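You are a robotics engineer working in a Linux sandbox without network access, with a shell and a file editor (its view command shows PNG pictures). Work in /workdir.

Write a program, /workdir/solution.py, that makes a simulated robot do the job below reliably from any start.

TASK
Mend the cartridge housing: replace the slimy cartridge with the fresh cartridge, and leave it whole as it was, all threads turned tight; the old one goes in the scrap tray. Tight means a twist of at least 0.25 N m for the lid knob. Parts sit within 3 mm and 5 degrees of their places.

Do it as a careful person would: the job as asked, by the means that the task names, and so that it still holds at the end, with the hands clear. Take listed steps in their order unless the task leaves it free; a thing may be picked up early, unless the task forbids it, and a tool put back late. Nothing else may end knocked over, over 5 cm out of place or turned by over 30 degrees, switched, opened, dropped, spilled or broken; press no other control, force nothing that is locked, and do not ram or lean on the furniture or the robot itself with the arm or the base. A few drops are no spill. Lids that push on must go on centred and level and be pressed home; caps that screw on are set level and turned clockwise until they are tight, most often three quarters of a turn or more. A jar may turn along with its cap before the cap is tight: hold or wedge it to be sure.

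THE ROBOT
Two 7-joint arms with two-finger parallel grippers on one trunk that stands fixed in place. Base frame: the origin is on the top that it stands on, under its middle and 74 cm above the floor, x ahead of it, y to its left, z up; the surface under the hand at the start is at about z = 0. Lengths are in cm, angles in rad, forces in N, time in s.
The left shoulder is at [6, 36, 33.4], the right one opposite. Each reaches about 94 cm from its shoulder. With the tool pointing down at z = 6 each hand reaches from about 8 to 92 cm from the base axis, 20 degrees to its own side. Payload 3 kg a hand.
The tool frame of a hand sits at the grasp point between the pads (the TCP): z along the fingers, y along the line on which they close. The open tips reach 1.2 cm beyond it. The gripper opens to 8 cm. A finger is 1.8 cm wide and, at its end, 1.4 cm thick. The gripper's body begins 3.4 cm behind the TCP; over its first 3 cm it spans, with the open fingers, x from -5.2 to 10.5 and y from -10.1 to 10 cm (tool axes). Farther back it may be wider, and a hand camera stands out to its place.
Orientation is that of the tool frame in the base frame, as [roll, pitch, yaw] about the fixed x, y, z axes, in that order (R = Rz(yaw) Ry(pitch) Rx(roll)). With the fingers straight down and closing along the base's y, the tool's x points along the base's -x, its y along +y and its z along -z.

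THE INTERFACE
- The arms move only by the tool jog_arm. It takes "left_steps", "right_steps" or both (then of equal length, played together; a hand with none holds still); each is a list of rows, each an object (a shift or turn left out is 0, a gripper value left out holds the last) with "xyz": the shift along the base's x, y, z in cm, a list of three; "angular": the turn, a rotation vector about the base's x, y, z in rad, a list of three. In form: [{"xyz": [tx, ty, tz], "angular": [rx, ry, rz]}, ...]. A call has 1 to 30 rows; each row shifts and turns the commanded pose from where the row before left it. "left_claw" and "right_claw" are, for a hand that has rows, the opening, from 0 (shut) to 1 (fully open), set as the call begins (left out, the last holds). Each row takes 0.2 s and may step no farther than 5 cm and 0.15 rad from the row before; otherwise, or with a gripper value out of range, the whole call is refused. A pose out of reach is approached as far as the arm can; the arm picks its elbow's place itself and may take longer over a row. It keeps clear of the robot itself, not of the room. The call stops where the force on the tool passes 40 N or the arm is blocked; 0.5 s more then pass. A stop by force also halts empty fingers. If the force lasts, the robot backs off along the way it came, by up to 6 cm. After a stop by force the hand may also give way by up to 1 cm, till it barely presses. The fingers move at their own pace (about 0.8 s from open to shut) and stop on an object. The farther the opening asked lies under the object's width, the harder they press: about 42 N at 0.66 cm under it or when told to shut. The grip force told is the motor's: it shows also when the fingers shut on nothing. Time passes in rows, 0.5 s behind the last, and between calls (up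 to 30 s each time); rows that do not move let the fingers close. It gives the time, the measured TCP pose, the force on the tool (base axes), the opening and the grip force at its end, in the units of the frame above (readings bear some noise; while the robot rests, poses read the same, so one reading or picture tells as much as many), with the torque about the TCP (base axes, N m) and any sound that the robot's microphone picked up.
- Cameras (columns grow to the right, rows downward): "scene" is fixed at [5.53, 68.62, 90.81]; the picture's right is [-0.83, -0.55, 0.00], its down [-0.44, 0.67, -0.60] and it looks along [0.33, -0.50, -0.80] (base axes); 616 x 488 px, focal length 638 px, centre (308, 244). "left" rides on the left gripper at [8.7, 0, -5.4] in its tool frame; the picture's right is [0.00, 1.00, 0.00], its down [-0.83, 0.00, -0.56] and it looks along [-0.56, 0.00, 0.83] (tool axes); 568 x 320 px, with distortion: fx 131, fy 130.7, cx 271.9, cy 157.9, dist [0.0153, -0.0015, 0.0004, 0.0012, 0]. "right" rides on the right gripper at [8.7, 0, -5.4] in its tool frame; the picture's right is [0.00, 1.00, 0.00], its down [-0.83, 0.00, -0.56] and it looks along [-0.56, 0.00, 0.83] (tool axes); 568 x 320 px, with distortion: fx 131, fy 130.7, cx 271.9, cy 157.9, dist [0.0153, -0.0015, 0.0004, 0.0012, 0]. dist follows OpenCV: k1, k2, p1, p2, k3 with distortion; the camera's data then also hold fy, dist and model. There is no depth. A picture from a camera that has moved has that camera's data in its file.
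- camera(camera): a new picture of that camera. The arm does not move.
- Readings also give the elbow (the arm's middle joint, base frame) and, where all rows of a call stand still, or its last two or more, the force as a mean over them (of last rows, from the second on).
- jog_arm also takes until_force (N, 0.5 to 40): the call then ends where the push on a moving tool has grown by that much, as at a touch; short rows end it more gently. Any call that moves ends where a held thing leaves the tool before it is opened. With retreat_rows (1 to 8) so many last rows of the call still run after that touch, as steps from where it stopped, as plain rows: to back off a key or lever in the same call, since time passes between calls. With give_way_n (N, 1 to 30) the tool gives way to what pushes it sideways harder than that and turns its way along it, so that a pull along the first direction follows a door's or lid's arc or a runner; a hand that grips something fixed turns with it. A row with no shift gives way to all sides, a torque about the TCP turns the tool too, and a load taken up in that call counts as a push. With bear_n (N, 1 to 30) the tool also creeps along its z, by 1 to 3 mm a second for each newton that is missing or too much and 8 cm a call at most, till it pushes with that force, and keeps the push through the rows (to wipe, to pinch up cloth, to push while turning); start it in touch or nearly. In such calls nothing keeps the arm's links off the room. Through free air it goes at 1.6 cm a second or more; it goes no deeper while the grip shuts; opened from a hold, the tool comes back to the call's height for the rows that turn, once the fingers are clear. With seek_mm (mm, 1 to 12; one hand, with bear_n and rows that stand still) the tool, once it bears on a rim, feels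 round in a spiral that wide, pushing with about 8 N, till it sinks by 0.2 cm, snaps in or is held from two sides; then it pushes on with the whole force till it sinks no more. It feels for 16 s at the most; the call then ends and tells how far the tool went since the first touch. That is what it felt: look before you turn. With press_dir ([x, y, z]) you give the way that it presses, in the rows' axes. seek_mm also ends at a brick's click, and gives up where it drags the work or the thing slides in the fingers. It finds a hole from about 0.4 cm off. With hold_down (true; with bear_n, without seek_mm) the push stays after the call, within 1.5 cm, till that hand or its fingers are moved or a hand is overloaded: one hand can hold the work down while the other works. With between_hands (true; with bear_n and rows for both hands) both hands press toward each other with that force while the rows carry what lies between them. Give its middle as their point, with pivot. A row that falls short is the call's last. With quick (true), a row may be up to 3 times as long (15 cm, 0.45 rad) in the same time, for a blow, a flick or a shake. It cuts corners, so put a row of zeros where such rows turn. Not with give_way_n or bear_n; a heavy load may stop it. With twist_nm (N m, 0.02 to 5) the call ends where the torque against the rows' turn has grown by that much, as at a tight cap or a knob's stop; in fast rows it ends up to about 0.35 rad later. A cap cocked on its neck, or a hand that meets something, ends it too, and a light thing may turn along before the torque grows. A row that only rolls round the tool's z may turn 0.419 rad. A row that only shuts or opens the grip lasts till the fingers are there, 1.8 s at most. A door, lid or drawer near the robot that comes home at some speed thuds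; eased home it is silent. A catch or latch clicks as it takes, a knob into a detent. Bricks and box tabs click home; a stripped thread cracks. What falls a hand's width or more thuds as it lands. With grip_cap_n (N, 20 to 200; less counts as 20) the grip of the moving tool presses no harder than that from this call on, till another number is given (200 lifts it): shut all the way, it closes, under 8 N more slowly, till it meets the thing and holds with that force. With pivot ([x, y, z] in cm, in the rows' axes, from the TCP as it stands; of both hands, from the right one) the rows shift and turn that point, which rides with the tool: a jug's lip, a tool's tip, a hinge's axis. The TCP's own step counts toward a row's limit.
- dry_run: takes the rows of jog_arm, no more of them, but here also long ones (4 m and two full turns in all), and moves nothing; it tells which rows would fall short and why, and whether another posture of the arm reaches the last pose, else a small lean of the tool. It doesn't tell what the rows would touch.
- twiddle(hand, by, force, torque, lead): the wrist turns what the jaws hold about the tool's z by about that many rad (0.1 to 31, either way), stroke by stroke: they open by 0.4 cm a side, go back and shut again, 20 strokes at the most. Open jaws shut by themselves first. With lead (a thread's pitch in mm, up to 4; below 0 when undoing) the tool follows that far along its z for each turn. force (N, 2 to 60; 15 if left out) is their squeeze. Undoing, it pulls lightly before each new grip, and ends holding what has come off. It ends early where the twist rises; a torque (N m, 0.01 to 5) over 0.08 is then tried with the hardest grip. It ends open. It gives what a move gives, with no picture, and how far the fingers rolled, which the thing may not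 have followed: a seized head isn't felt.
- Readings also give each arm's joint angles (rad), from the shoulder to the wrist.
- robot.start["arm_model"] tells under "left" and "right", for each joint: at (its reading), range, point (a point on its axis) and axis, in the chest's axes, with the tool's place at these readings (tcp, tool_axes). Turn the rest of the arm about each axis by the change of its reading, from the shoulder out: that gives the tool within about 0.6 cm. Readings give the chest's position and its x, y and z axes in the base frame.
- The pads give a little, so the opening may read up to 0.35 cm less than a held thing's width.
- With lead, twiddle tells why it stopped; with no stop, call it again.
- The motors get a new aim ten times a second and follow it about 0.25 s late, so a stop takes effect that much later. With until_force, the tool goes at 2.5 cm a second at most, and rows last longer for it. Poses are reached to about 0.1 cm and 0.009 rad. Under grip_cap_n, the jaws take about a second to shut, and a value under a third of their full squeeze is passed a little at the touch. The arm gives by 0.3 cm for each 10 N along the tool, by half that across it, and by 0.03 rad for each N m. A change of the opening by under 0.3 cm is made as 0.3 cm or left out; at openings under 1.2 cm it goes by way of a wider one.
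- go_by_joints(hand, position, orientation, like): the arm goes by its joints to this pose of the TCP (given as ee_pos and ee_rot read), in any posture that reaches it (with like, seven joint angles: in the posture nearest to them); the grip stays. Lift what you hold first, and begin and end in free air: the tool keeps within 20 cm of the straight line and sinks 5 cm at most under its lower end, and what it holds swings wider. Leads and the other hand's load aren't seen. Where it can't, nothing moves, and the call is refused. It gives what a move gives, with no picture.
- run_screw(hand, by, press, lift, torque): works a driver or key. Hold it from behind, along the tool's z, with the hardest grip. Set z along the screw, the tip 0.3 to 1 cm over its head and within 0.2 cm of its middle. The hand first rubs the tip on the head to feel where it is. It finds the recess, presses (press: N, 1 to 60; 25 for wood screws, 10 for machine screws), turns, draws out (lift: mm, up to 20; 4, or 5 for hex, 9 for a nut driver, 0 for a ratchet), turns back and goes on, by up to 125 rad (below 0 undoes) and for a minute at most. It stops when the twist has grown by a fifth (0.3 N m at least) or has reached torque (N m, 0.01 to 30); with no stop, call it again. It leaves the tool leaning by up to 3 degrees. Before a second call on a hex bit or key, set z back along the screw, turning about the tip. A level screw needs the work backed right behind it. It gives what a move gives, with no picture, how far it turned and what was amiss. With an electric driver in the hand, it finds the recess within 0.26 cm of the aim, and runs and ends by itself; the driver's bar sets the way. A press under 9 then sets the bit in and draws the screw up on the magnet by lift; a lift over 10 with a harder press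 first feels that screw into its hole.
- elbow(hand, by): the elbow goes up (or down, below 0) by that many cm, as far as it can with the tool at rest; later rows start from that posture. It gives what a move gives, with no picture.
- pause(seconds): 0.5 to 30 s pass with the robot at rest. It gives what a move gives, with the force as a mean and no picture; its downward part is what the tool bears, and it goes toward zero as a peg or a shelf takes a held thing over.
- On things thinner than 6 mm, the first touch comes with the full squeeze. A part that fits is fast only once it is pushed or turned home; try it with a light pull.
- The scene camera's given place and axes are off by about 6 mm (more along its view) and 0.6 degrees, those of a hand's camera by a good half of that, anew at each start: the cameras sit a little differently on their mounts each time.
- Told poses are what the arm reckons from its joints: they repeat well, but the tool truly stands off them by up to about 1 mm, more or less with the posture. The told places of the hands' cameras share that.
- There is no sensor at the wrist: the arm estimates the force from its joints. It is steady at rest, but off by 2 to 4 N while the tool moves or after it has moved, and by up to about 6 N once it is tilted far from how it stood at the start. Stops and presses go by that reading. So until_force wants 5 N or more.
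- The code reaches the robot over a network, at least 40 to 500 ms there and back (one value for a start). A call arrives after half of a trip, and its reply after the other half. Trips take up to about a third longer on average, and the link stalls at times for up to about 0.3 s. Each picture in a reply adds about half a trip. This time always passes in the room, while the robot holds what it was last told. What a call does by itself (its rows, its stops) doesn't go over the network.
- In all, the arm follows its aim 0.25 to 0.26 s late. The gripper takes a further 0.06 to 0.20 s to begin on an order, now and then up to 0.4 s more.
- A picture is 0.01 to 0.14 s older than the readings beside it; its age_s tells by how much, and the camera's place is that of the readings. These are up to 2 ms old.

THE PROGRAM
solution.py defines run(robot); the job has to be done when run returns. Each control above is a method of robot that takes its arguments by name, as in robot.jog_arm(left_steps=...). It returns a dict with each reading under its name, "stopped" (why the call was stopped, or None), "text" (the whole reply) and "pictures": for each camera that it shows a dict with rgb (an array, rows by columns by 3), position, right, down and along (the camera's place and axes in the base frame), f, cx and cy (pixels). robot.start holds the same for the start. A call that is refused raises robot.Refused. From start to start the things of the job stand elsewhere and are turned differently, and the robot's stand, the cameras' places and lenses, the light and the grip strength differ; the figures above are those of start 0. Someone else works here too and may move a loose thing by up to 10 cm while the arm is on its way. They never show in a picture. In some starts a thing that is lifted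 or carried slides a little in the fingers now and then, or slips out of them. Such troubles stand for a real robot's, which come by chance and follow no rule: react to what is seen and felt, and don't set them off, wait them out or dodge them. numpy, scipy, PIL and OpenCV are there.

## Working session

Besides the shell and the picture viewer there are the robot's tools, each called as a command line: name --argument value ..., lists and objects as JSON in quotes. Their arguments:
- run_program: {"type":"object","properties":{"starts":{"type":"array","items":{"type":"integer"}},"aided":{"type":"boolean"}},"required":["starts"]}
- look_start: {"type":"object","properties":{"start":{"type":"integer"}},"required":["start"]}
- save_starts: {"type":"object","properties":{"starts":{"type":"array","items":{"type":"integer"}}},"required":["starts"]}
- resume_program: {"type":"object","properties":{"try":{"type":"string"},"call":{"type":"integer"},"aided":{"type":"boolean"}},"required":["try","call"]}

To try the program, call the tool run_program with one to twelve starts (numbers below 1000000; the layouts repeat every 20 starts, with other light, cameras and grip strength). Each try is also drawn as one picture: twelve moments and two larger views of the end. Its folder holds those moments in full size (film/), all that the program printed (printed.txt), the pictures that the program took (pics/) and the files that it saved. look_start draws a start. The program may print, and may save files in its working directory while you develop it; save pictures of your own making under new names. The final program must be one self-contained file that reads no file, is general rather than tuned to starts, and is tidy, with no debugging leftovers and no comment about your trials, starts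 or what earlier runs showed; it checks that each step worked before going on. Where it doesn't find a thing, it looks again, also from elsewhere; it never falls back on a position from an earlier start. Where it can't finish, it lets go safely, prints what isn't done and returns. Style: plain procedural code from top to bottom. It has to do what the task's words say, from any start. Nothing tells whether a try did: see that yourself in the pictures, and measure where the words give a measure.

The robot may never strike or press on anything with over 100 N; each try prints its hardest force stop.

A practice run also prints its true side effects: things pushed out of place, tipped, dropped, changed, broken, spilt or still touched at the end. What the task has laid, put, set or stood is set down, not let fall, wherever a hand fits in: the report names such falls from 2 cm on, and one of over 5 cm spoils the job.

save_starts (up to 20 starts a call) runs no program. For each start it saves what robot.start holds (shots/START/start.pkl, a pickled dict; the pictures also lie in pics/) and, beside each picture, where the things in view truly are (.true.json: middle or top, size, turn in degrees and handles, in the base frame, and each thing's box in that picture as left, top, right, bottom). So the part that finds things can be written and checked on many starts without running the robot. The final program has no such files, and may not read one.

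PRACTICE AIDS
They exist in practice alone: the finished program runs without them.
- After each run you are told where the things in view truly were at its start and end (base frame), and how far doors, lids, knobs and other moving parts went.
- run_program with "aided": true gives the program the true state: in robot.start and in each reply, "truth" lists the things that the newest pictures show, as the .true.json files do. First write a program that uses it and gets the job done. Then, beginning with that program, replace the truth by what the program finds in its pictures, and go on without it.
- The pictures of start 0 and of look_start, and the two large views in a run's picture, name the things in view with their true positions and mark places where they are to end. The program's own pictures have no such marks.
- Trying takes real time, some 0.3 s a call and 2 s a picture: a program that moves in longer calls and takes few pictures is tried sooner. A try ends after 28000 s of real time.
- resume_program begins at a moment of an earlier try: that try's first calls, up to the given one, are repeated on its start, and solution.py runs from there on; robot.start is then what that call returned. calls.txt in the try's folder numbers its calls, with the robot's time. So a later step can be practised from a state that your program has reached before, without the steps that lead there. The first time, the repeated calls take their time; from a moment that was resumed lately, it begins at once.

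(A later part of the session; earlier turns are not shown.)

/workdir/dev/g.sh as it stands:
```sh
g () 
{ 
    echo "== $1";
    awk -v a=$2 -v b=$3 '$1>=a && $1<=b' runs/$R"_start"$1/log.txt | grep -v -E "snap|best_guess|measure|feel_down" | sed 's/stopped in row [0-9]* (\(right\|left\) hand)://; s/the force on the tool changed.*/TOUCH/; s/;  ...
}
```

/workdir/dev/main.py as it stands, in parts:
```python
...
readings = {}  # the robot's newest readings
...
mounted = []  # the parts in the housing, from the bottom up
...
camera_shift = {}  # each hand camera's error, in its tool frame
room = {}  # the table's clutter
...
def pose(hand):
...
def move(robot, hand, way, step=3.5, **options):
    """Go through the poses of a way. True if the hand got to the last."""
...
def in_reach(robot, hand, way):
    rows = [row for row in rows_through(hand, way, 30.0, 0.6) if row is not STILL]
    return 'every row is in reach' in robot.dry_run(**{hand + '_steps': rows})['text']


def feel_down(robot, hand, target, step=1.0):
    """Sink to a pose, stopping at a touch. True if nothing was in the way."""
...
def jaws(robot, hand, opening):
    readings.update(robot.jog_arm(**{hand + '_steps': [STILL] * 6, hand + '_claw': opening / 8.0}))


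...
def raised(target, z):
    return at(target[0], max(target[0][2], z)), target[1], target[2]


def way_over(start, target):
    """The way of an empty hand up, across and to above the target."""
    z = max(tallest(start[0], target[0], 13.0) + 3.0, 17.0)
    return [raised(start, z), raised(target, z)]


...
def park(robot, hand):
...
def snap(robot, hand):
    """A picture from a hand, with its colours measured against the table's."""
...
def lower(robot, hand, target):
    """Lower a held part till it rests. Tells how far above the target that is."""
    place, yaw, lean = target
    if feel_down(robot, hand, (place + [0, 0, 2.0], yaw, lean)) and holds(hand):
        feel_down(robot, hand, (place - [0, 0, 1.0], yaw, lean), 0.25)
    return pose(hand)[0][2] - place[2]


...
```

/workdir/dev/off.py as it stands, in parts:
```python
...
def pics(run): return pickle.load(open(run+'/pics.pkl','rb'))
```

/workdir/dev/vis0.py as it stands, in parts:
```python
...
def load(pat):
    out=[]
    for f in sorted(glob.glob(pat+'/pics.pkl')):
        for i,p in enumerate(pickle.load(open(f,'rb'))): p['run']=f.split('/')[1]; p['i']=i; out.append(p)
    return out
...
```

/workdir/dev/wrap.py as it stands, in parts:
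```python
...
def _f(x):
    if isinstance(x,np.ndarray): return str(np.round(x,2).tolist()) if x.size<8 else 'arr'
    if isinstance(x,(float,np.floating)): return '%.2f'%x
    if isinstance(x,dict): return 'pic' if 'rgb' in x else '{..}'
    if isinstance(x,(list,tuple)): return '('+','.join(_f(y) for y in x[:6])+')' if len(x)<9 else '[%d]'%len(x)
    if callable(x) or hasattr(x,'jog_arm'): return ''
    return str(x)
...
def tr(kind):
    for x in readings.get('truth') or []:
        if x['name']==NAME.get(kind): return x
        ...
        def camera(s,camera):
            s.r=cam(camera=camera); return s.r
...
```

```bash
cd /workdir; cat dev/pr.sh dev/f.sh; tail -30 runs/031_start2/solution.py; awk '$2>=335 && $2<=352' runs/034_start1/calls.txt | head; python3 - <<'EOF'
import pickle
P=pickle.load(open('/workdir/runs/034_start1/pics.pkl','rb'))
for t in P[-1]['truth']: print(t)
EOF
```

```text
#!/bin/bash
sed 's/stopped in row \([0-9]*\).*tool got/TOUCH \1/' $1/printed.txt | cut -c1-${2:-260}
f () 
{ 
    grep -v -E "best_way|best_guess|unreachable|snap" runs/$1/log.txt | awk -v a=$2 -v b=$3 '$1>=a && $1<=b' | sed 's/stopped in row [0-9]* (\(right\|left\) hand)://; s/the force on the tool changed.*/TOUCH/; s/; the comm.*//' | cut -c1-200
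}
    steps = [('take the knob off', set_aside, 'knob'), ('take the lid off', set_aside, 'lid'),
             ('scrap the old cartridge', scrap, 'old cartridge'), ('put the fresh cartridge in', fit, 'fresh cartridge'),
             ('put the lid on', fit, 'lid'), ('turn the knob tight', fit, 'knob')]
    try:
        survey(robot)
        while steps:
            _, action, kind = steps[0]
            action(robot, kind)
            steps.pop(0)
        print('Done: the fresh cartridge is in, the knob is tight and the old cartridge is in the tray.')
    except (Stuck, robot.Refused) as trouble:
        print('Stopped: %s. Not done: %s.' % (trouble, ', '.join(words for words, _, _ in steps)))
    for hand in ('left', 'right'):
        try:
            if holds(hand):
                place, yaw, lean = pose(hand)
                feel_down(robot, hand, (at(place, 1.0), yaw, lean))
                let_go(robot, hand)
            park(robot, hand)
        except (Stuck, robot.Refused) as trouble:
            print('The %s hand is not parked: %s.' % (hand, trouble))

def run(robot):
    readings.update(robot.start)
    def shut(cap):
        r=robot.jog_arm(right_steps=[STILL]*8,right_claw=0.0,grip_cap_n=cap); a=(r['right_finger_gap'],r['right_grip_force'])
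        r=robot.pause(seconds=10); b=(r['right_finger_gap'],r['right_grip_force'],r.get('heard'))
        robot.jog_arm(right_steps=[STILL]*4,right_claw=0.8)
        print(cap,a,b)
    for cap in (20,20,25,20,30,20,35,20,40,20,50,20,200,20): shut(cap)
110 337.8 s jog_arm
111 337.9 s camera
112 349.6 s dry_run
113 349.8 s dry_run
114 349.9 s dry_run
115 350.1 s dry_run
116 350.3 s dry_run
117 350.4 s dry_run
118 350.6 s dry_run
119 350.8 s dry_run
{'name': 'fresh cartridge', 'centre': [42.3, -32.7, 6.3], 'size': [9.6, 9.6, 12.5], 'yaw': -35.0, 'tilt': 0, 'foot_top_z': [0.0, 12.5]}
{'name': 'housing lid', 'centre': [41.6, -50.0, 2.9], 'size': [13.6, 13.6, 5.8], 'yaw': -90.0, 'tilt': 0, 'foot_top_z': [0.0, 5.8]}
{'name': 'lid knob', 'centre': [50.5, -15.8, 1.4], 'size': [5.1, 4.4, 2.8], 'yaw': -142.0, 'tilt': 0, 'foot_top_z': [0.0, 2.8]}
{'name': 'slimy cartridge', 'centre': [21.4, 17.0, 4.6], 'size': [9.6, 9.6, 12.5], 'yaw': 168.0, 'tilt': 90, 'foot_top_z': [-1.2, 10.5]}
{'name': 'scrap', 'top': [30.6, 29.9, 0.4], 'size': [14.4, 14.4], 'yaw': -76.0}
{'name': 'scrap tray', 'centre': [30.6, 29.9, 1.5], 'size': [15.0, 15.0, 3.0], 'yaw': -76.0, 'tilt': 0, 'foot_top_z': [0.0, 3.0]}
{'name': 'spacer comb', 'centre': [16.0, 16.5, 1.0], 'size': [6.7, 2.2, 1.9], 'yaw': -102.0, 'tilt': 0, 'foot_top_z': [0.0, 1.9]}
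{'name': 'leaflet', 'centre': [59.2, 17.7, 13.3], 'size': [42.0, 19.3, 26.5], 'yaw': -84.0, 'tilt': 0, 'foot_top_z': [0.0, 26.5]}
{'name': 'housing tank', 'centre': [35.0, 0.0, 9.9], 'size': [23.6, 16.0, 19.7], 'yaw': -90.0, 'tilt': 0, 'foot_top_z': [0.0, 19.7]}
```

```bash
cd /workdir; cat > dev/mk.py <<'EOF'
# mk.py run test.py : main + wrap-free harness with the saved state of a run
import sys,pickle,base64,zlib
st=pickle.load(open('/workdir/runs/%s/state.pkl'%sys.argv[1],'rb'))
b=base64.b64encode(zlib.compress(pickle.dumps(st))).decode()
src=open('/workdir/dev/main.py').read()+open('/workdir/dev/wrap.py').read()
src+='\nimport base64,zlib\n_st=pickle.loads(zlib.decompress(base64.b64decode("%s")))\nwhere.update(_st["where"]); room.update(_st["room"]); camera_shift.update(_st["shift"]); mounted.extend(_st["mounted"])\n'%b
src+=open(sys.argv[2]).read()
open('/workdir/solution.py','w').write(src)
EOF
cat > /tmp/t1.py <<'EOF'
def _run(robot):
    readings.update(robot.start)
    hand='right'; up=np.array([0.19,0.98,0]); c=np.array([21.4,17.0,4.6])-1.0*up
    park(robot,'left')
    for lean,off,cap in ((0,0,20),(0,-3.5,20),(-0.3,0,20),(0,0,28)):
        t=(c+off*up+[0,0,3.0],1.38,lean)
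        w=way_over(pose(hand),t)
        print(in_reach(robot,hand,w+[t]), move(robot,hand,w,grip_cap_n=cap,right_claw=1.0))
        print('low',lower(robot,hand,t), feel_down(robot,hand,t,0.25),_f(pose(hand)),readings['right_contact_force'])
        jaws(robot,hand,0.0); print('shut',readings['right_finger_gap'],readings['right_grip_force'],readings['right_contact_force'])
        p=pose(hand)
        move(robot,hand,[(p[0]+[0,0,4],p[1],p[2])],1.0); print('up',readings['right_finger_gap'],readings['right_grip_force'],readings['stopped'])
        readings.update(robot.pause(seconds=3)); snap(robot,hand); T=tr('old cartridge'); print(T and (T['centre'],T['tilt'],T['yaw']),readings['right_finger_gap'])
        robot.camera(camera='scene')
        feel_down(robot,hand,p,0.5); jaws(robot,hand,8.0); move(robot,hand,[raised(p,17)])
        snap(robot,hand); T=tr('old cartridge'); print(T and (T['centre'],T['tilt'],T['yaw']))
        if T: c=np.array(T['centre'])-up
EOF
python3 dev/mk.py 034_start1 /tmp/t1.py
```

```text
(no output)
```

resume_program --try "034_start1" --call 111 --aided true

```text
start 1: the program crashed; ended at 338 s after 0 calls; force stops 0; side effects: cf old was dropped, not set down; picture: runs/035_start1/film.png
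truly, at the start (base frame, cm): fresh cartridge middle [42.3, -32.7, 6.3], turned -35.0 degrees; housing lid middle [35.0, 0.0, 15.6], turned -90.0 degrees; lid knob middle [35.0, 0.0, 19.9], turned -90.0 degrees; scrap top [30.9, 29.1, 0.4], turned -72.0 degrees; leaflet middle [59.2, 17.7, 13.3], turned -84.0 degrees; scrap tray middle [30.9, 29.1, 1.5], turned -72.0 degrees
truly, at the end (base frame, cm): fresh cartridge middle [42.3, -32.7, 6.3], turned -35.0 degrees; housing lid middle [41.6, -50.0, 2.9], turned -90.0 degrees; lid knob middle [50.5, -15.8, 1.4], turned -142.0 degrees; slimy cartridge middle [21.4, 17.0, 4.6], turned 168.0 degrees; scrap top [30.6, 29.9, 0.4], turned -76.0 degrees; scrap tray middle [30.6, 29.9, 1.5], turned -76.0 degrees; spacer comb middle [16.0, 16.5, 1.0], turned -102.0 degrees; leaflet middle [59.2, 17.7, 13.3], turned -84.0 degrees; housing tank middle [35.0, 0.0, 9.9], turned -90.0 degrees
Traceback (most recent call last):
  File "solution.py", line 990, in run
    RNG[0]=np.random.default_rng(int(robot.start['pictures']['scene']['rgb'].sum()))
                                     ~~~~~~~~~~~~~~~~~~~~~~~^^^^^^^^^
KeyError: 'scene'
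```

```bash
cd /workdir; sed -i "s/int(robot.start\['pictures'\]\['scene'\]\['rgb'\].sum())/int(sum(p['rgb'].sum() for n,p in (robot.start.get('pictures') or {}).items() if n=='scene'))/" dev/wrap.py; python3 dev/mk.py 034_start1 /tmp/t1.py
```

```text
(no output)
```

resume_program --try "034_start1" --call 110 --aided true

```text
start 1: the program ran to its end; ended at 447 s after 60 calls; force stops 2, the hardest at 40 N; side effects: cf old was dropped, not set down; picture: runs/036_start1/film.png
truly, at the start (base frame, cm): fresh cartridge middle [42.3, -32.7, 6.3], turned -35.0 degrees; housing lid middle [35.0, 0.0, 15.6], turned -90.0 degrees; lid knob middle [35.0, 0.0, 19.9], turned -90.0 degrees; scrap top [30.9, 29.1, 0.4], turned -72.0 degrees; leaflet middle [59.2, 17.7, 13.3], turned -84.0 degrees; scrap tray middle [30.9, 29.1, 1.5], turned -72.0 degrees
truly, at the end (base frame, cm): fresh cartridge middle [42.3, -32.7, 6.3], turned -35.0 degrees; housing lid middle [41.6, -50.0, 2.9], turned -90.0 degrees; lid knob middle [50.5, -15.8, 1.4], turned -142.0 degrees; slimy cartridge middle [21.4, 17.0, 4.6], turned 169.0 degrees; scrap top [30.6, 29.9, 0.4], turned -76.0 degrees; spacer comb middle [16.0, 16.5, 1.0], turned -101.0 degrees; scrap tray middle [30.6, 29.9, 1.5], turned -76.0 degrees; housing tank middle [35.0, 0.0, 9.9], turned -90.0 degrees; leaflet middle [59.2, 17.7, 13.3], turned -84.0 degrees
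True True
low 2.0199999999999996 False ([21.23, 16.09, 8.03],1.38,-0.00) [-1.5, -0.2, 1.8]
shut 7.62 17.4 [-2.1, -1.8, 6.9]
up 5.67 0.1 stopped in row 3 (right hand): the held thing left the tool; the commanded pose is now the measured one
([21.4, 17.0, 4.6], 90, 169.0) 0.0
([21.4, 17.0, 4.6], 90, 169.0)
True True
low 2.030000000000001 False ([20.53, 12.6, 7.99],1.38,0.00) [-1.7, -0.1, 1.9]
shut 7.68 17.5 [-3.0, -2.1, 6.5]
up 6.18 0.1 stopped in row 3 (right hand): the held thing left the tool; the commanded pose is now the measured one
([21.4, 17.0, 4.6], 90, 169.0) 0.0
([21.4, 17.0, 4.6], 90, 169.0)
True True
low 1.9900000000000002 False ([21.21, 16.02, 8.2],1.38,-0.30) [-1.5, -1.0, 0.0]
shut 7.59 17.7 [-1.5, -1.5, 4.6]
up 6.09 0.0 stopped in row 3 (right hand): the held thing left the tool; the commanded pose is now the measured one
([21.3, 17.0, 4.6], 90, 170.0) 0.0
([21.3, 17.0, 4.6], 90, 170.0)
True True
low 1.9900000000000002 False ([21.09, 16.04, 8.0],1.38,-0.00) [-0.3, -0.2, 1.0]
shut 7.26 24.0 [-0.8, -2.7, 11.2]
up 4.89 0.1 stopped in row 4 (right hand): the held thing left the tool; the commanded pose is now the measured one
([21.4, 17.0, 4.6], 90, 169.0) 0.0
([21.4, 17.0, 4.6], 90, 169.0)
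end t447
```

```bash
cd /workdir; . dev/g.sh; R=034; g 8 745 990 | cut -c1-210; g 14 286 400 | cut -c1-210
```

```text
== 8
 745.7   pick -> True at ([41.4, 53.95, 4.8],0.18,0.30) j56 [0.099, 0.611] gap 4.19 F [-0.9, 3.5, 1.7]  
 745.7   free_spot left old cartridge -> [28.5, 65.75, 0.0] 
 745.7   > set_down  left old cartridge [28.5, 65.75, 0.0] 1.27
 745.7    best_way  left  old cartridge 0.18 -> (([41.4, 53.95, 40.95],0.18,0.30),([30.02, 62.52, 40.95],-1.13,-0.60),([30.02, 62.52, 12.48],-1.13,-0.60)) 
 754.1     ELBOW {'hand': 'left', 'by': 30} [-16.5, 49.71, 52.7] ([29.98, 62.48, 40.87],-1.13,-0.60)
 770.6      move  left (([30.02, 62.52, 11.48],-1.13,-0.60)) 0.25 -> False at ([30.01, 62.44, 13.01],-1.13,-0.60) j56 [0.641, 0.949] gap 4.19 F [-0.5, 2.3, 2.2]  TOUCH
 772.0      move  left (([30.02, 62.52, 11.48],-1.13,-0.60)) 0.25 -> False at ([30.01, 62.46, 13.01],-1.13,-0.60) j56 [0.641, 0.949] gap 4.19 F [-0.8, 2.2, 1.9]  TOUCH
 772.0    lower  left ([30.02, 62.52, 12.48],-1.13,-0.60) -> 0.53 at ([30.01, 62.46, 13.01],-1.13,-0.60) j56 [0.641, 0.949] gap 4.19 F [-0.8, 2.2, 1.9]  TOUCH
 772.0   set_down -> True at ([30.01, 62.46, 13.01],-1.13,-0.60) j56 [0.641, 0.949] gap 4.19 F [-0.8, 2.2, 1.9]  TOUCH
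 776.3  stand_up -> None 
 776.3  > find  old cartridge None
 776.3   best_way  left  None -1.13 -> (([29.79, 62.88, 18.03],-1.13,-0.60),([30.01, 68.37, 19.72],1.05,0.71),([30.01, 68.37, 19.72],1.05,0.71)) 
 783.3   best_way  left  None 1.05 -> (([30.06, 68.39, 19.7],1.05,0.72),([28.76, 64.62, 19.72],1.05,0.71),([28.76, 64.62, 19.72],1.05,0.71)) 
 786.5   best_way  left  None 1.05 -> (([28.77, 64.69, 19.7],1.05,0.71),([29.01, 64.62, 19.72],1.05,0.71),([29.01, 64.62, 19.72],1.05,0.71)) 
 789.4  find -> False where [27.5, 62.0, 0.0] err [0.0, -5.6, 0.0] tilt 0
 789.4  > study  left old cartridge
 789.4    unreachable ([22.13, 50.8, 19.72],-1.05,0.71) left hand would fall short: row 5, 6 (row 5: the arm would meet the robot's body; short by 1.1 cm and 0.14 rad; no clear posture reaches the last pose fro
 789.4    unreachable ([19.41, 52.57, 19.72],-1.31,0.71) left hand would fall short: row 5, 6 (row 5: the arm would meet the robot's body; short by 3.0 cm and 0.471 rad; no clear posture reaches the last pose f
 789.4   best_way  left  None -1.12 -> (([29.04, 64.58, 19.7],1.04,0.72),([25.21, 49.79, 19.72],-0.79,0.71),([25.21, 49.79, 19.72],-0.79,0.71)) 
 796.3   best_way  left  None 0.08 -> (([25.1, 49.83, 25.94],-0.78,0.72),([34.51, 74.15, 25.94],1.05,0.71),([34.51, 74.15, 19.72],1.05,0.71)) 
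 806.4   best_way  left  None 1.28 -> (([34.48, 74.09, 25.72],1.04,0.71),([19.41, 71.43, 25.72],1.31,0.71),([19.41, 71.43, 19.72],1.31,0.71)) 
 813.9   lie_of (pic,pic,pic) old cartridge [27.5, 62.0, 0.0] -> ([27.58, 65.98, 0.63],[-0.02, 0.13, 0.99],0.84) 
 813.9  study -> [-0.02, 0.13, 0.99] foot [27.58, 65.98, 0.63] tilt 8 centre err [-0.05, -0.8, 0.53] true tilt 0
 813.9  > stand_up  old cartridge [-0.02, 0.13, 0.99]
 813.9   > pick  left old cartridge [-0.02, 0.13, 0.99]
 813.9    > surround  left old cartridge [-0.02, 0.13, 0.99]
 813.9     best_way  left  old cartridge 1.31  -> (([19.45, 71.46, 19.73],1.31,0.72),([27.33, 68.07, 17.0],1.57,0.71),([27.33, 68.07, 12.67],1.57,0.71),([27.33, 68.07, 34.67],1.57,0.71)) 
 831.6    surround -> True at ([27.34, 67.7, 12.66],1.57,0.72) j56 [0.3, 1.239] gap 7.39 F [-3.3, 1.9, 1.2]  
 834.9   pick -> True at ([27.34, 67.68, 12.65],1.57,0.72) j56 [0.302, 1.239] gap 4.26 F [-3.6, 1.9, 1.4]  
 834.9   free_spot left old cartridge -> [28.5, 65.75, 0.0] 
 834.9   > set_down  left old cartridge [28.5, 65.75, 0.0] -0.58
 834.9    best_way  left  old cartridge 1.57 -> (([27.34, 67.68, 15.72],1.57,0.72),([28.5, 65.83, 15.72],1.57,0.58),([28.5, 65.83, 12.15],1.57,0.58)) 
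 841.9      move  left (([28.5, 65.83, 11.15],1.57,0.58)) 0.25 -> False at ([28.51, 65.87, 13.1],1.57,0.58) j56 [0.307, 1.087] gap 4.26 F [-2.0, 2.5, -0.3]  TOUCH
 843.4      move  left (([28.5, 65.83, 11.15],1.57,0.58)) 0.25 -> False at ([28.5, 65.9, 13.02],1.57,0.58) j56 [0.309, 1.086] gap 4.22 F [-1.6, 2.0, -0.9]  TOUCH
 843.4    lower  left ([28.5, 65.83, 12.15],1.57,0.58) -> 0.87 at ([28.5, 65.9, 13.02],1.57,0.58) j56 [0.309, 1.086] gap 4.22 F [-1.6, 2.0, -0.9]  TOUCH
 843.4   set_down -> True at ([28.5, 65.9, 13.02],1.57,0.58) j56 [0.309, 1.086] gap 4.22 F [-1.6, 2.0, -0.9]  TOUCH
 847.6  stand_up -> None 
 847.6  > find  old cartridge None
 847.6   best_way  left  None 1.57 -> (([28.54, 66.24, 18.01],1.57,0.58),([28.5, 68.78, 19.72],1.57,0.71),([28.5, 68.78, 19.72],1.57,0.71)) 
 850.2   best_way  left  None 1.58 -> (([28.4, 68.79, 19.75],1.58,0.72),([28.5, 65.03, 19.72],1.57,0.71),([28.5, 65.03, 19.72],1.57,0.71)) 
 853.4   best_way  left  None 1.57 -> (([28.57, 65.05, 19.7],1.57,0.71),([28.39, 69.8, 19.72],1.57,0.71),([28.39, 69.8, 19.72],1.57,0.71)) 
 856.6   best_way  left  None 1.57 -> (([28.37, 69.75, 19.65],1.57,0.72),([28.5, 65.03, 19.72],1.57,0.71),([28.5, 65.03, 19.72],1.57,0.71)) 
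 859.8   best_way  left  None 1.58 -> (([28.5, 65.05, 19.71],1.58,0.71),([28.42, 69.79, 19.72],1.57,0.71),([28.42, 69.79, 19.72],1.57,0.71)) 
 862.9  find -> False where [28.5, 62.0, 0.0] err [0.0, -4.7, 0.0] tilt 0
 862.9  > study  left old cartridge
 862.9    unreachable ([23.13, 50.8, 19.72],-1.05,0.71) left hand would fall short: row 6, 7 (row 6: the arm would meet the robot's body; short by 0.7 cm and 0.105 rad; no clear posture reaches the last pose fr
 862.9   best_way  left  None -1.14 -> (([28.41, 69.82, 19.75],1.57,0.72),([26.21, 49.79, 19.72],-0.79,0.71),([26.21, 49.79, 19.72],-0.79,0.71)) 
 870.4   best_way  left  None 0.06 -> (([26.23, 49.8, 30.0],-0.78,0.71),([35.51, 74.15, 30.0],1.05,0.71),([35.51, 74.15, 19.72],1.05,0.71)) 
 882.2   best_way  left  None 1.26 -> (([35.5, 74.09, 25.72],1.05,0.71),([20.41, 71.43, 25.72],1.31,0.71),([20.41, 71.43, 19.72],1.31,0.71)) 
 889.8   lie_of (pic,pic,pic) old cartridge [28.5, 62.0, 0.0] -> ([28.47, 66.75, 0.05],[-0.01, -0.01, 1.0],0.89) 
 889.8  study -> [-0.01, -0.01, 1.0] foot [28.47, 66.75, 0.05] tilt 0 centre err [-0.07, 0.02, 0.0] true tilt 0
 889.8  > stand_up  old cartridge [-0.01, -0.01, 1.0]
 889.8   > pick  left old cartridge [-0.01, -0.01, 1.0]
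 889.8    > surround  left old cartridge [-0.01, -0.01, 1.0]
 889.8     best_way  left  old cartridge 1.31  -> (([20.48, 71.41, 19.69],1.31,0.72),([28.53, 67.17, 17.0],1.31,0.71),([28.53, 67.17, 12.2],1.31,0.71),([28.53, 67.17, 34.2],1.31,0.71)) 
 908.0    surround -> True at ([28.38, 66.84, 12.19],1.31,0.71) j56 [0.169, 1.265] gap 7.16 F [-1.3, 2.7, 1.1]  
 911.3   pick -> True at ([28.38, 66.83, 12.22],1.31,0.71) j56 [0.171, 1.265] gap 4.29 F [-2.1, 2.9, 2.0]  
 911.3   free_spot left old cartridge -> [28.5, 65.75, 0.0] 
 911.3   > set_down  left old cartridge [28.5, 65.75, 0.0] -0.72
 911.3    best_way  left  old cartridge 1.31 -> (([28.38, 66.83, 15.72],1.31,0.71),([28.53, 65.85, 15.72],1.31,0.72),([28.53, 65.85, 12.15],1.31,0.72)) 
 918.8      move  left (([28.53, 65.85, 11.15],1.31,0.72)) 0.25 -> False at ([28.53, 65.89, 12.22],1.31,0.72) j56 [0.187, 1.258] gap 4.29 F [0.4, 1.0, 0.8]  TOUCH
 920.2      move  left (([28.53, 65.85, 11.15],1.31,0.72)) 0.25 -> False at ([28.55, 65.87, 12.21],1.31,0.72) j56 [0.187, 1.258] gap 4.29 F [0.5, 0.8, 1.1]  TOUCH
 920.2    lower  left ([28.53, 65.85, 12.15],1.31,0.72) -> 0.06 at ([28.55, 65.87, 12.21],1.31,0.72) j56 [0.187, 1.258] gap 4.29 F [0.5, 0.8, 1.1]  TOUCH
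 920.2   set_down -> True at ([28.55, 65.87, 12.21],1.31,0.72) j56 [0.187, 1.258] gap 4.29 F [0.5, 0.8, 1.1]  TOUCH
 924.6  stand_up -> None 
 924.6  > find  old cartridge None
 924.6   best_way  left  None 1.31 -> (([28.59, 66.41, 17.24],1.31,0.72),([29.28, 68.68, 19.72],1.31,0.71),([29.28, 68.68, 19.72],1.31,0.71)) 
 927.0  find -> True where [28.5, 65.83, 0.0] err [0.0, 0.03, 0.0] tilt 0
 927.0  > find  tray None
 927.0   best_way  left  None 1.31 -> (([29.3, 68.63, 23.25],1.31,0.72),([28.66, 33.94, 26.22],0.52,0.71),([28.66, 33.94, 26.22],0.52,0.71)) 
 932.0   best_way  left  None 0.52 -> (([28.66, 33.88, 26.24],0.52,0.71),([28.62, 36.64, 26.22],0.52,0.71),([28.62, 36.64, 26.22],0.52,0.71)) 
 934.9  find -> True where [26.06, 35.12, 0.0] err [0.06, 0.02, 0.0] tilt 0
 934.9  > find  old cartridge left
 934.9   best_way  left  None 0.52 -> (([28.66, 36.69, 26.24],0.52,0.72),([30.02, 68.45, 23.25],1.05,0.71),([30.02, 68.45, 19.72],1.05,0.71)) 
 942.3  find -> True where [28.54, 65.85, 0.0] err [0.04, 0.05, 0.0] tilt 0
 942.3  > shift  left old cartridge [26.06, 35.12, 0.4]
 942.3   > pick  left old cartridge [0.0, 0.0, 1.0]
 942.3    > surround  left old cartridge [0.0, 0.0, 1.0]
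 942.3     best_way  left  old cartridge 1.04  -> (([30.01, 68.45, 19.76],1.04,0.72),([28.67, 66.33, 17.0],1.31,0.71),([28.67, 66.33, 12.15],1.31,0.71),([28.67, 66.33, 34.15],1.31,0.71)) 
 950.2    surround -> True at ([28.64, 65.93, 12.14],1.31,0.72) j56 [0.192, 1.253] gap 7.16 F [-1.1, 3.4, 1.8]  
 953.3   pick -> True at ([28.62, 65.95, 12.14],1.31,0.72) j56 [0.19, 1.253] gap 4.29 F [-1.3, 3.3, 2.0]  
 953.3   > set_down  left old cartridge [26.06, 35.12, 0.4] -0.72
 953.3    best_way  left  old cartridge 1.31 -> (([28.62, 65.95, 16.95],1.31,0.72),([26.11, 35.21, 16.95],1.05,0.72),([26.11, 35.21, 12.55],1.05,0.72)) 
 963.0      move  left (([26.11, 35.21, 11.55],1.05,0.72)) 0.25 -> False at ([26.14, 35.14, 12.53],1.05,0.72) j56 [0.637, 1.08] gap 4.29 F [-0.6, 3.1, 2.0]  TOUCH
 964.3      move  left (([26.11, 35.21, 11.55],1.05,0.72)) 0.25 -> False at ([26.13, 35.25, 12.52],1.05,0.72) j56 [0.634, 1.08] gap 4.29 F [-1.7, 3.8, 4.2]  TOUCH
 964.3    lower  left ([26.11, 35.21, 12.55],1.05,0.72) -> -0.03 at ([26.13, 35.25, 12.52],1.05,0.72) j56 [0.634, 1.08] gap 4.29 F [-1.7, 3.8, 4.2]  TOUCH
 964.3   set_down -> True at ([26.13, 35.25, 12.52],1.05,0.72) j56 [0.634, 1.08] gap 4.29 F [-1.7, 3.8, 4.2]  TOUCH
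 968.6  shift -> True 
 968.6  > find  tray None
 968.6   best_way  left  None 1.05 -> (([26.37, 35.7, 23.23],1.05,0.72),([28.2, 37.26, 26.22],0.79,0.71),([28.2, 37.26, 26.22],0.79,0.71)) 
 971.6  find -> True where [26.07, 35.12, 0.0] err [0.07, 0.02, 0.0] tilt 0
 971.6  > find  old cartridge left
 971.6   best_way  left  None 0.79 -> (([28.24, 37.27, 26.26],0.79,0.72),([28.2, 37.26, 23.23],0.79,0.71),([28.2, 37.26, 19.72],0.79,0.71)) 
 977.2  find -> True where [26.05, 35.18, 0.4] err [-0.05, 0.08, 0.0] tilt 0
 977.2 scrap -> None 
 977.2 > fit  fresh cartridge
 977.2  > seat  fresh cartridge
 977.2   > find  tank right
 981.7    best_way  right  None -0.00 -> (([28.0, -62.04, 44.97],-0.00,-0.00),([32.91, 5.87, 30.0],0.26,0.71),([32.91, 5.87, 26.22],0.26,0.71)) 
== 14
 287.8  shift -> False 
 287.8  > find  old cartridge None
 287.8   best_way  left  None -0.26 -> (([29.62, 2.54, 38.67],-0.26,0.71),([32.04, 1.9, 26.22],-0.26,0.71),([32.04, 1.9, 26.22],-0.26,0.71)) 
 290.2   best_way  left  None -0.26 -> (([31.96, 1.89, 26.28],-0.26,0.71),([31.69, 22.81, 22.7],-0.26,0.71),([31.69, 22.81, 19.72],-0.26,0.71)) 
 295.4  find -> True where [28.7, 23.27, 2.0] err [-0.2, -0.53, 2.2] tilt 172
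 295.4  > find  tray None
 295.4   best_way  left  None -0.26 -> (([31.7, 22.81, 19.7],-0.26,0.72),([29.75, 18.78, 26.22],-0.26,0.71),([29.75, 18.78, 26.22],-0.26,0.71)) 
 297.7  find -> True where [26.91, 19.83, 0.0] err [0.01, -0.17, 0.0] tilt 0
 297.7  > find  old cartridge left
 297.7   best_way  left  None -0.26 -> (([29.78, 18.81, 26.23],-0.26,0.71),([31.62, 22.48, 19.72],-0.26,0.71),([31.62, 22.48, 19.72],-0.26,0.71)) 
 300.0  find -> True where [28.7, 23.24, 2.0] err [-0.2, -0.56, 2.2] tilt 172
 300.0  > shift  left old cartridge [26.91, 19.83, 0.4]
 300.0   > pick  left old cartridge [0.0, 0.0, 1.0]
 300.0    > surround  left old cartridge [0.0, 0.0, 1.0]
 300.0     best_way  left  old cartridge -0.26  -> (([31.63, 22.47, 19.74],-0.26,0.72),([29.18, 23.11, 17.5],-0.26,0.71),([29.18, 23.11, 14.15],-0.26,0.71),([29.18, 23.11, 36.15],-0.26,0.71)) 
 303.9      move  left (([29.18, 23.11, 14.15],-0.26,0.71)) 1.00 -> False at ([29.15, 23.17, 15.14],-0.26,0.71) j56 [0.127, 1.241] gap 7.24 F [-0.6, 0.8, -0.3]  TOUCH
 304.9      move  left (([29.18, 23.11, 14.15],-0.26,0.71)) 1.00 -> False at ([29.18, 23.14, 15.11],-0.26,0.71) j56 [0.127, 1.241] gap 7.24 F [0.3, 1.1, 0.7]  TOUCH
 304.9    surround -> False at ([29.18, 23.14, 15.11],-0.26,0.71) j56 [0.127, 1.241] gap 7.24 F [0.3, 1.1, 0.7]  TOUCH
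 306.4   pick -> False at ([29.67, 22.93, 20.15],-0.26,0.71) j56 [0.136, 1.398] gap 7.24 F [0.2, 0.4, -1.9]  
 306.4  shift -> False 
 306.4  > find  old cartridge None
 306.4   best_way  left  None -0.26 -> (([29.67, 22.93, 20.15],-0.26,0.71),([31.63, 22.46, 19.72],-0.26,0.71),([31.63, 22.46, 19.72],-0.26,0.71)) 
 308.1  find -> True where [28.71, 23.22, 2.0] err [-0.19, -0.58, 2.2] tilt 172
 308.1  > find  tray None
 308.1   best_way  left  None -0.26 -> (([31.58, 22.49, 19.66],-0.26,0.72),([29.83, 19.05, 26.22],-0.26,0.71),([29.83, 19.05, 26.22],-0.26,0.71)) 
 310.4  find -> True where [26.91, 19.77, 0.0] err [0.01, -0.23, 0.0] tilt 0
 310.4  > find  old cartridge left
 310.4   best_way  left  None -0.26 -> (([29.87, 19.06, 26.28],-0.26,0.72),([31.63, 22.44, 19.72],-0.26,0.71),([31.63, 22.44, 19.72],-0.26,0.71)) 
 312.7  find -> True where [28.71, 23.24, 2.0] err [-0.19, -0.56, 2.2] tilt 172
 312.7  > shift  left old cartridge [26.91, 19.77, 0.4]
 312.7   > pick  left old cartridge [0.0, 0.0, 1.0]
 312.7    > surround  left old cartridge [0.0, 0.0, 1.0]
 312.7     best_way  left  old cartridge -0.26  -> (([31.59, 22.41, 19.7],-0.26,0.71),([29.06, 22.89, 17.5],-0.79,0.71),([29.06, 22.89, 14.15],-0.79,0.71),([29.06, 22.89, 36.15],-0.79,0.71)) 
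 317.3      move  left (([29.06, 22.89, 14.15],-0.79,0.71)) 1.00 -> False at ([29.1, 22.95, 15.07],-0.78,0.72) j56 [-0.117, 1.237] gap 7.1 F [-0.4, -1.5, -0.4]  TOUCH
 318.3      move  left (([29.06, 22.89, 14.15],-0.79,0.71)) 1.00 -> False at ([29.13, 22.88, 15.03],-0.78,0.72) j56 [-0.119, 1.236] gap 7.11 F [0.1, -1.8, 1.6]  TOUCH
 318.3    surround -> False at ([29.13, 22.88, 15.03],-0.78,0.72) j56 [-0.119, 1.236] gap 7.11 F [0.1, -1.8, 1.6]  TOUCH
 319.8   pick -> False at ([29.46, 22.56, 20.05],-0.79,0.71) j56 [-0.082, 1.388] gap 7.1 F [0.5, 0.0, -3.3]  
 319.8  shift -> False 
 319.8  > find  old cartridge None
 319.8   best_way  left  None -0.79 -> (([29.46, 22.56, 20.05],-0.79,0.71),([30.85, 21.1, 19.72],-0.79,0.71),([30.85, 21.1, 19.72],-0.79,0.71)) 
 321.8  find -> True where [28.7, 23.24, 2.0] err [-0.2, -0.56, 2.2] tilt 172
 321.8  > find  tray None
 321.8   best_way  left  None -0.79 -> (([30.87, 21.13, 19.66],-0.79,0.71),([29.05, 17.63, 26.22],-0.79,0.71),([29.05, 17.63, 26.22],-0.79,0.71)) 
 324.1  find -> True where [26.92, 19.9, 0.0] err [0.02, -0.1, 0.0] tilt 0
 324.1  > find  old cartridge left
 324.1   best_way  left  None -0.78 -> (([29.01, 17.56, 26.29],-0.78,0.71),([30.84, 21.1, 19.72],-0.79,0.71),([30.84, 21.1, 19.72],-0.79,0.71)) 
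 326.4  find -> True where [28.7, 23.25, 2.0] err [-0.2, -0.55, 2.2] tilt 172
 326.4  > shift  left old cartridge [26.92, 19.9, 0.4]
 326.4   > pick  left old cartridge [0.0, 0.0, 1.0]
 326.4    > surround  left old cartridge [0.0, 0.0, 1.0]
 326.4     best_way  left  old cartridge -0.78  -> (([30.89, 21.11, 19.71],-0.78,0.72),([28.83, 22.76, 17.5],-1.31,0.71),([28.83, 22.76, 14.15],-1.31,0.71),([28.83, 22.76, 36.15],-1.31,0.71)) 
 331.1      move  left (([28.83, 22.76, 14.15],-1.31,0.71)) 1.00 -> False at ([28.83, 22.74, 14.86],-1.30,0.71) j56 [-0.347, 1.148] gap 7.1 F [0.8, 0.0, 1.6]  TOUCH
 332.1      move  left (([28.83, 22.76, 14.15],-1.31,0.71)) 1.00 -> False at ([28.91, 22.67, 14.79],-1.30,0.71) j56 [-0.353, 1.145] gap 7.1 F [-0.5, 0.3, 1.2]  TOUCH
 332.1    surround -> False at ([28.91, 22.67, 14.79],-1.30,0.71) j56 [-0.353, 1.145] gap 7.1 F [-0.5, 0.3, 1.2]  TOUCH
 333.6   pick -> False at ([28.97, 22.2, 19.79],-1.30,0.71) j56 [-0.274, 1.293] gap 7.1 F [1.2, -0.9, -2.2]  
 333.6  shift -> False 
 333.6  > find  old cartridge None
 333.6   best_way  left  None -1.30 -> (([28.97, 22.2, 19.79],-1.30,0.71),([29.49, 20.32, 19.72],-1.31,0.71),([29.49, 20.32, 19.72],-1.31,0.71)) 
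 335.4  find -> True where [28.72, 23.21, 2.0] err [-0.18, -0.59, 2.2] tilt 172
 335.4  > find  tray None
 335.4   best_way  left  None -1.31 -> (([29.52, 20.3, 19.69],-1.31,0.71),([27.7, 16.97, 26.22],-1.31,0.71),([27.7, 16.97, 26.22],-1.31,0.71)) 
 337.7  find -> True where [26.93, 19.91, 0.0] err [0.03, -0.09, 0.0] tilt 0
 337.7  > find  old cartridge left
 337.7   best_way  left  None -1.31 -> (([27.66, 17.01, 26.26],-1.31,0.72),([29.51, 20.29, 19.72],-1.31,0.71),([29.51, 20.29, 19.72],-1.31,0.71)) 
 340.0  find -> True where [28.72, 23.21, 2.0] err [-0.18, -0.59, 2.2] tilt 172
 340.0  > shift  left old cartridge [26.93, 19.91, 0.4]
 340.0   > pick  left old cartridge [0.0, 0.0, 1.0]
 340.0    > surround  left old cartridge [0.0, 0.0, 1.0]
 340.0     best_way  left  old cartridge -1.31  -> (([29.53, 20.24, 19.75],-1.31,0.72),([28.59, 22.73, 17.5],-1.83,0.71),([28.59, 22.73, 14.15],-1.83,0.71),([28.59, 22.73, 36.15],-1.83,0.71)) 
 344.8      move  left (([28.59, 22.73, 14.15],-1.83,0.71)) 1.00 -> False at ([28.6, 22.56, 14.53],-1.83,0.72) j56 [-0.59, 0.984] gap 7.22 F [0.5, -0.4, -0.7]  TOUCH
 345.9      move  left (([28.59, 22.73, 14.15],-1.83,0.71)) 1.00 -> False at ([28.67, 22.51, 14.47],-1.84,0.72) j56 [-0.595, 0.979] gap 7.22 F [-0.6, -0.9, 1.4]  TOUCH
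 347.0    surround -> True at ([28.69, 22.94, 14.4],-1.83,0.71) j56 [-0.604, 0.969] gap 7.22 F [-1.5, -5.0, 10.0]  
 356.6   pick -> False at ([28.58, 22.69, 19.12],-1.83,0.71) j56 [-0.478, 1.1] gap 6.42 F [-0.3, -2.0, -2.3]  
 356.6  shift -> False 
 356.6  > find  old cartridge None
 356.6   best_way  left  None -1.83 -> (([28.58, 22.69, 19.12],-1.83,0.71),([27.93, 20.29, 19.72],-1.83,0.71),([27.93, 20.29, 19.72],-1.83,0.71)) 
 358.3   best_way  left  None -1.83 -> (([27.89, 20.26, 19.71],-1.83,0.71),([25.72, 21.64, 19.72],-1.83,0.71),([25.72, 21.64, 19.72],-1.83,0.71)) 
 360.2  find -> True where [26.52, 24.55, 2.0] err [-0.18, -0.55, 2.2] tilt 172
 360.2  > find  tray None
 360.2   best_way  left  None -1.83 -> (([25.72, 21.67, 19.71],-1.83,0.72),([26.14, 16.98, 26.22],-1.83,0.71),([26.14, 16.98, 26.22],-1.83,0.71)) 
 362.6  find -> True where [26.22, 20.7, 0.0] err [0.02, -0.2, 0.0] tilt 0
 362.6  > find  old cartridge left
 362.6   best_way  left  None -1.83 -> (([26.17, 16.99, 26.25],-1.83,0.71),([25.74, 21.63, 19.72],-1.83,0.71),([25.74, 21.63, 19.72],-1.83,0.71)) 
 364.9  find -> True where [26.52, 24.58, 2.0] err [-0.18, -0.52, 2.2] tilt 172
 364.9  > shift  left old cartridge [26.22, 20.7, 0.4]
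 364.9   > pick  left old cartridge [0.0, 0.0, 1.0]
 364.9    > surround  left old cartridge [0.0, 0.0, 1.0]
 364.9     best_way  left  old cartridge -1.83  -> (([25.68, 21.61, 19.7],-1.83,0.72),([26.39, 24.09, 17.5],-1.83,0.71),([26.39, 24.09, 14.15],-1.83,0.71),([26.39, 24.09, 36.15],-1.83,0.71)) 
 368.8      move  left (([26.39, 24.09, 14.15],-1.83,0.71)) 1.00 -> False at ([26.48, 24.0, 14.55],-1.84,0.71) j56 [-0.529, 0.974] gap 7.11 F [2.9, 1.5, 1.4]  TOUCH
 369.9      move  left (([26.39, 24.09, 14.15],-1.83,0.71)) 1.00 -> False at ([26.49, 23.87, 14.5],-1.83,0.71) j56 [-0.532, 0.97] gap 7.11 F [0.9, 1.8, 1.3]  TOUCH
 371.0    surround -> True at ([26.5, 24.27, 14.41],-1.84,0.71) j56 [-0.543, 0.958] gap 7.12 F [0.8, -3.5, 8.8]  
 380.0   pick -> False at ([26.28, 24.09, 19.07],-1.83,0.71) j56 [-0.421, 1.115] gap 6.37 F [1.0, 0.1, -1.4]  
 380.0  shift -> False 
 380.0  > find  old cartridge None
 380.0   best_way  left  None -1.83 -> (([26.28, 24.09, 19.07],-1.83,0.71),([25.73, 21.65, 19.72],-1.83,0.71),([25.73, 21.65, 19.72],-1.83,0.71)) 
 381.7   best_way  left  None -1.83 -> (([25.78, 21.58, 19.74],-1.83,0.72),([23.3, 23.01, 19.72],-1.83,0.71),([23.3, 23.01, 19.72],-1.83,0.71)) 
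 383.6  find -> True where [24.11, 25.92, 2.0] err [-0.19, -0.58, 2.1] tilt 172
```

```bash
cd /workdir; awk '$2>=295 && $2<=306' runs/030_start2/calls.txt; cat > solution.py <<'EOF'
def run(robot):
    robot.pause(seconds=3)
EOF
```

```text
85 295.0 s jog_arm
86 297.0 s jog_arm
87 297.3 s dry_run
88 298.6 s jog_arm
89 300.8 s jog_arm
90 302.5 s jog_arm
```

resume_program --try "030_start2" --call 89 --aided true

```text
start 2: the program ran to its end; ended at 305 s after 1 calls; force stops 0; side effects: none; picture: runs/037_start2/film.png
truly, at the start (base frame, cm): fresh cartridge middle [29.5, -30.2, 6.3], turned -85.0 degrees; housing lid middle [35.0, 0.0, 15.6], turned -90.0 degrees; lid knob middle [35.0, 0.0, 19.9], turned -90.0 degrees; scrap top [34.3, 28.6, 0.4], turned -71.0 degrees; leaflet middle [67.6, 23.0, 13.3], turned -84.0 degrees; housing tank middle [35.0, 0.0, 9.9], turned -90.0 degrees
truly, at the end (base frame, cm): fresh cartridge middle [29.5, -30.2, 6.3], turned -85.0 degrees; housing lid middle [47.2, -31.7, 2.9], turned -90.0 degrees; lid knob middle [43.8, -16.7, 1.4], turned 173.0 degrees; slimy cartridge middle [35.0, 0.0, 8.3], turned -90.0 degrees; scrap top [34.3, 28.6, 0.4], turned -71.0 degrees; housing tank middle [35.0, 0.0, 9.9], turned -90.0 degrees; spacer comb middle [18.0, 16.0, 1.0], turned -99.0 degrees; scrap tray middle [34.3, 28.6, 1.5], turned -71.0 degrees; leaflet middle [67.6, 23.0, 13.3], turned -84.0 degrees
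```

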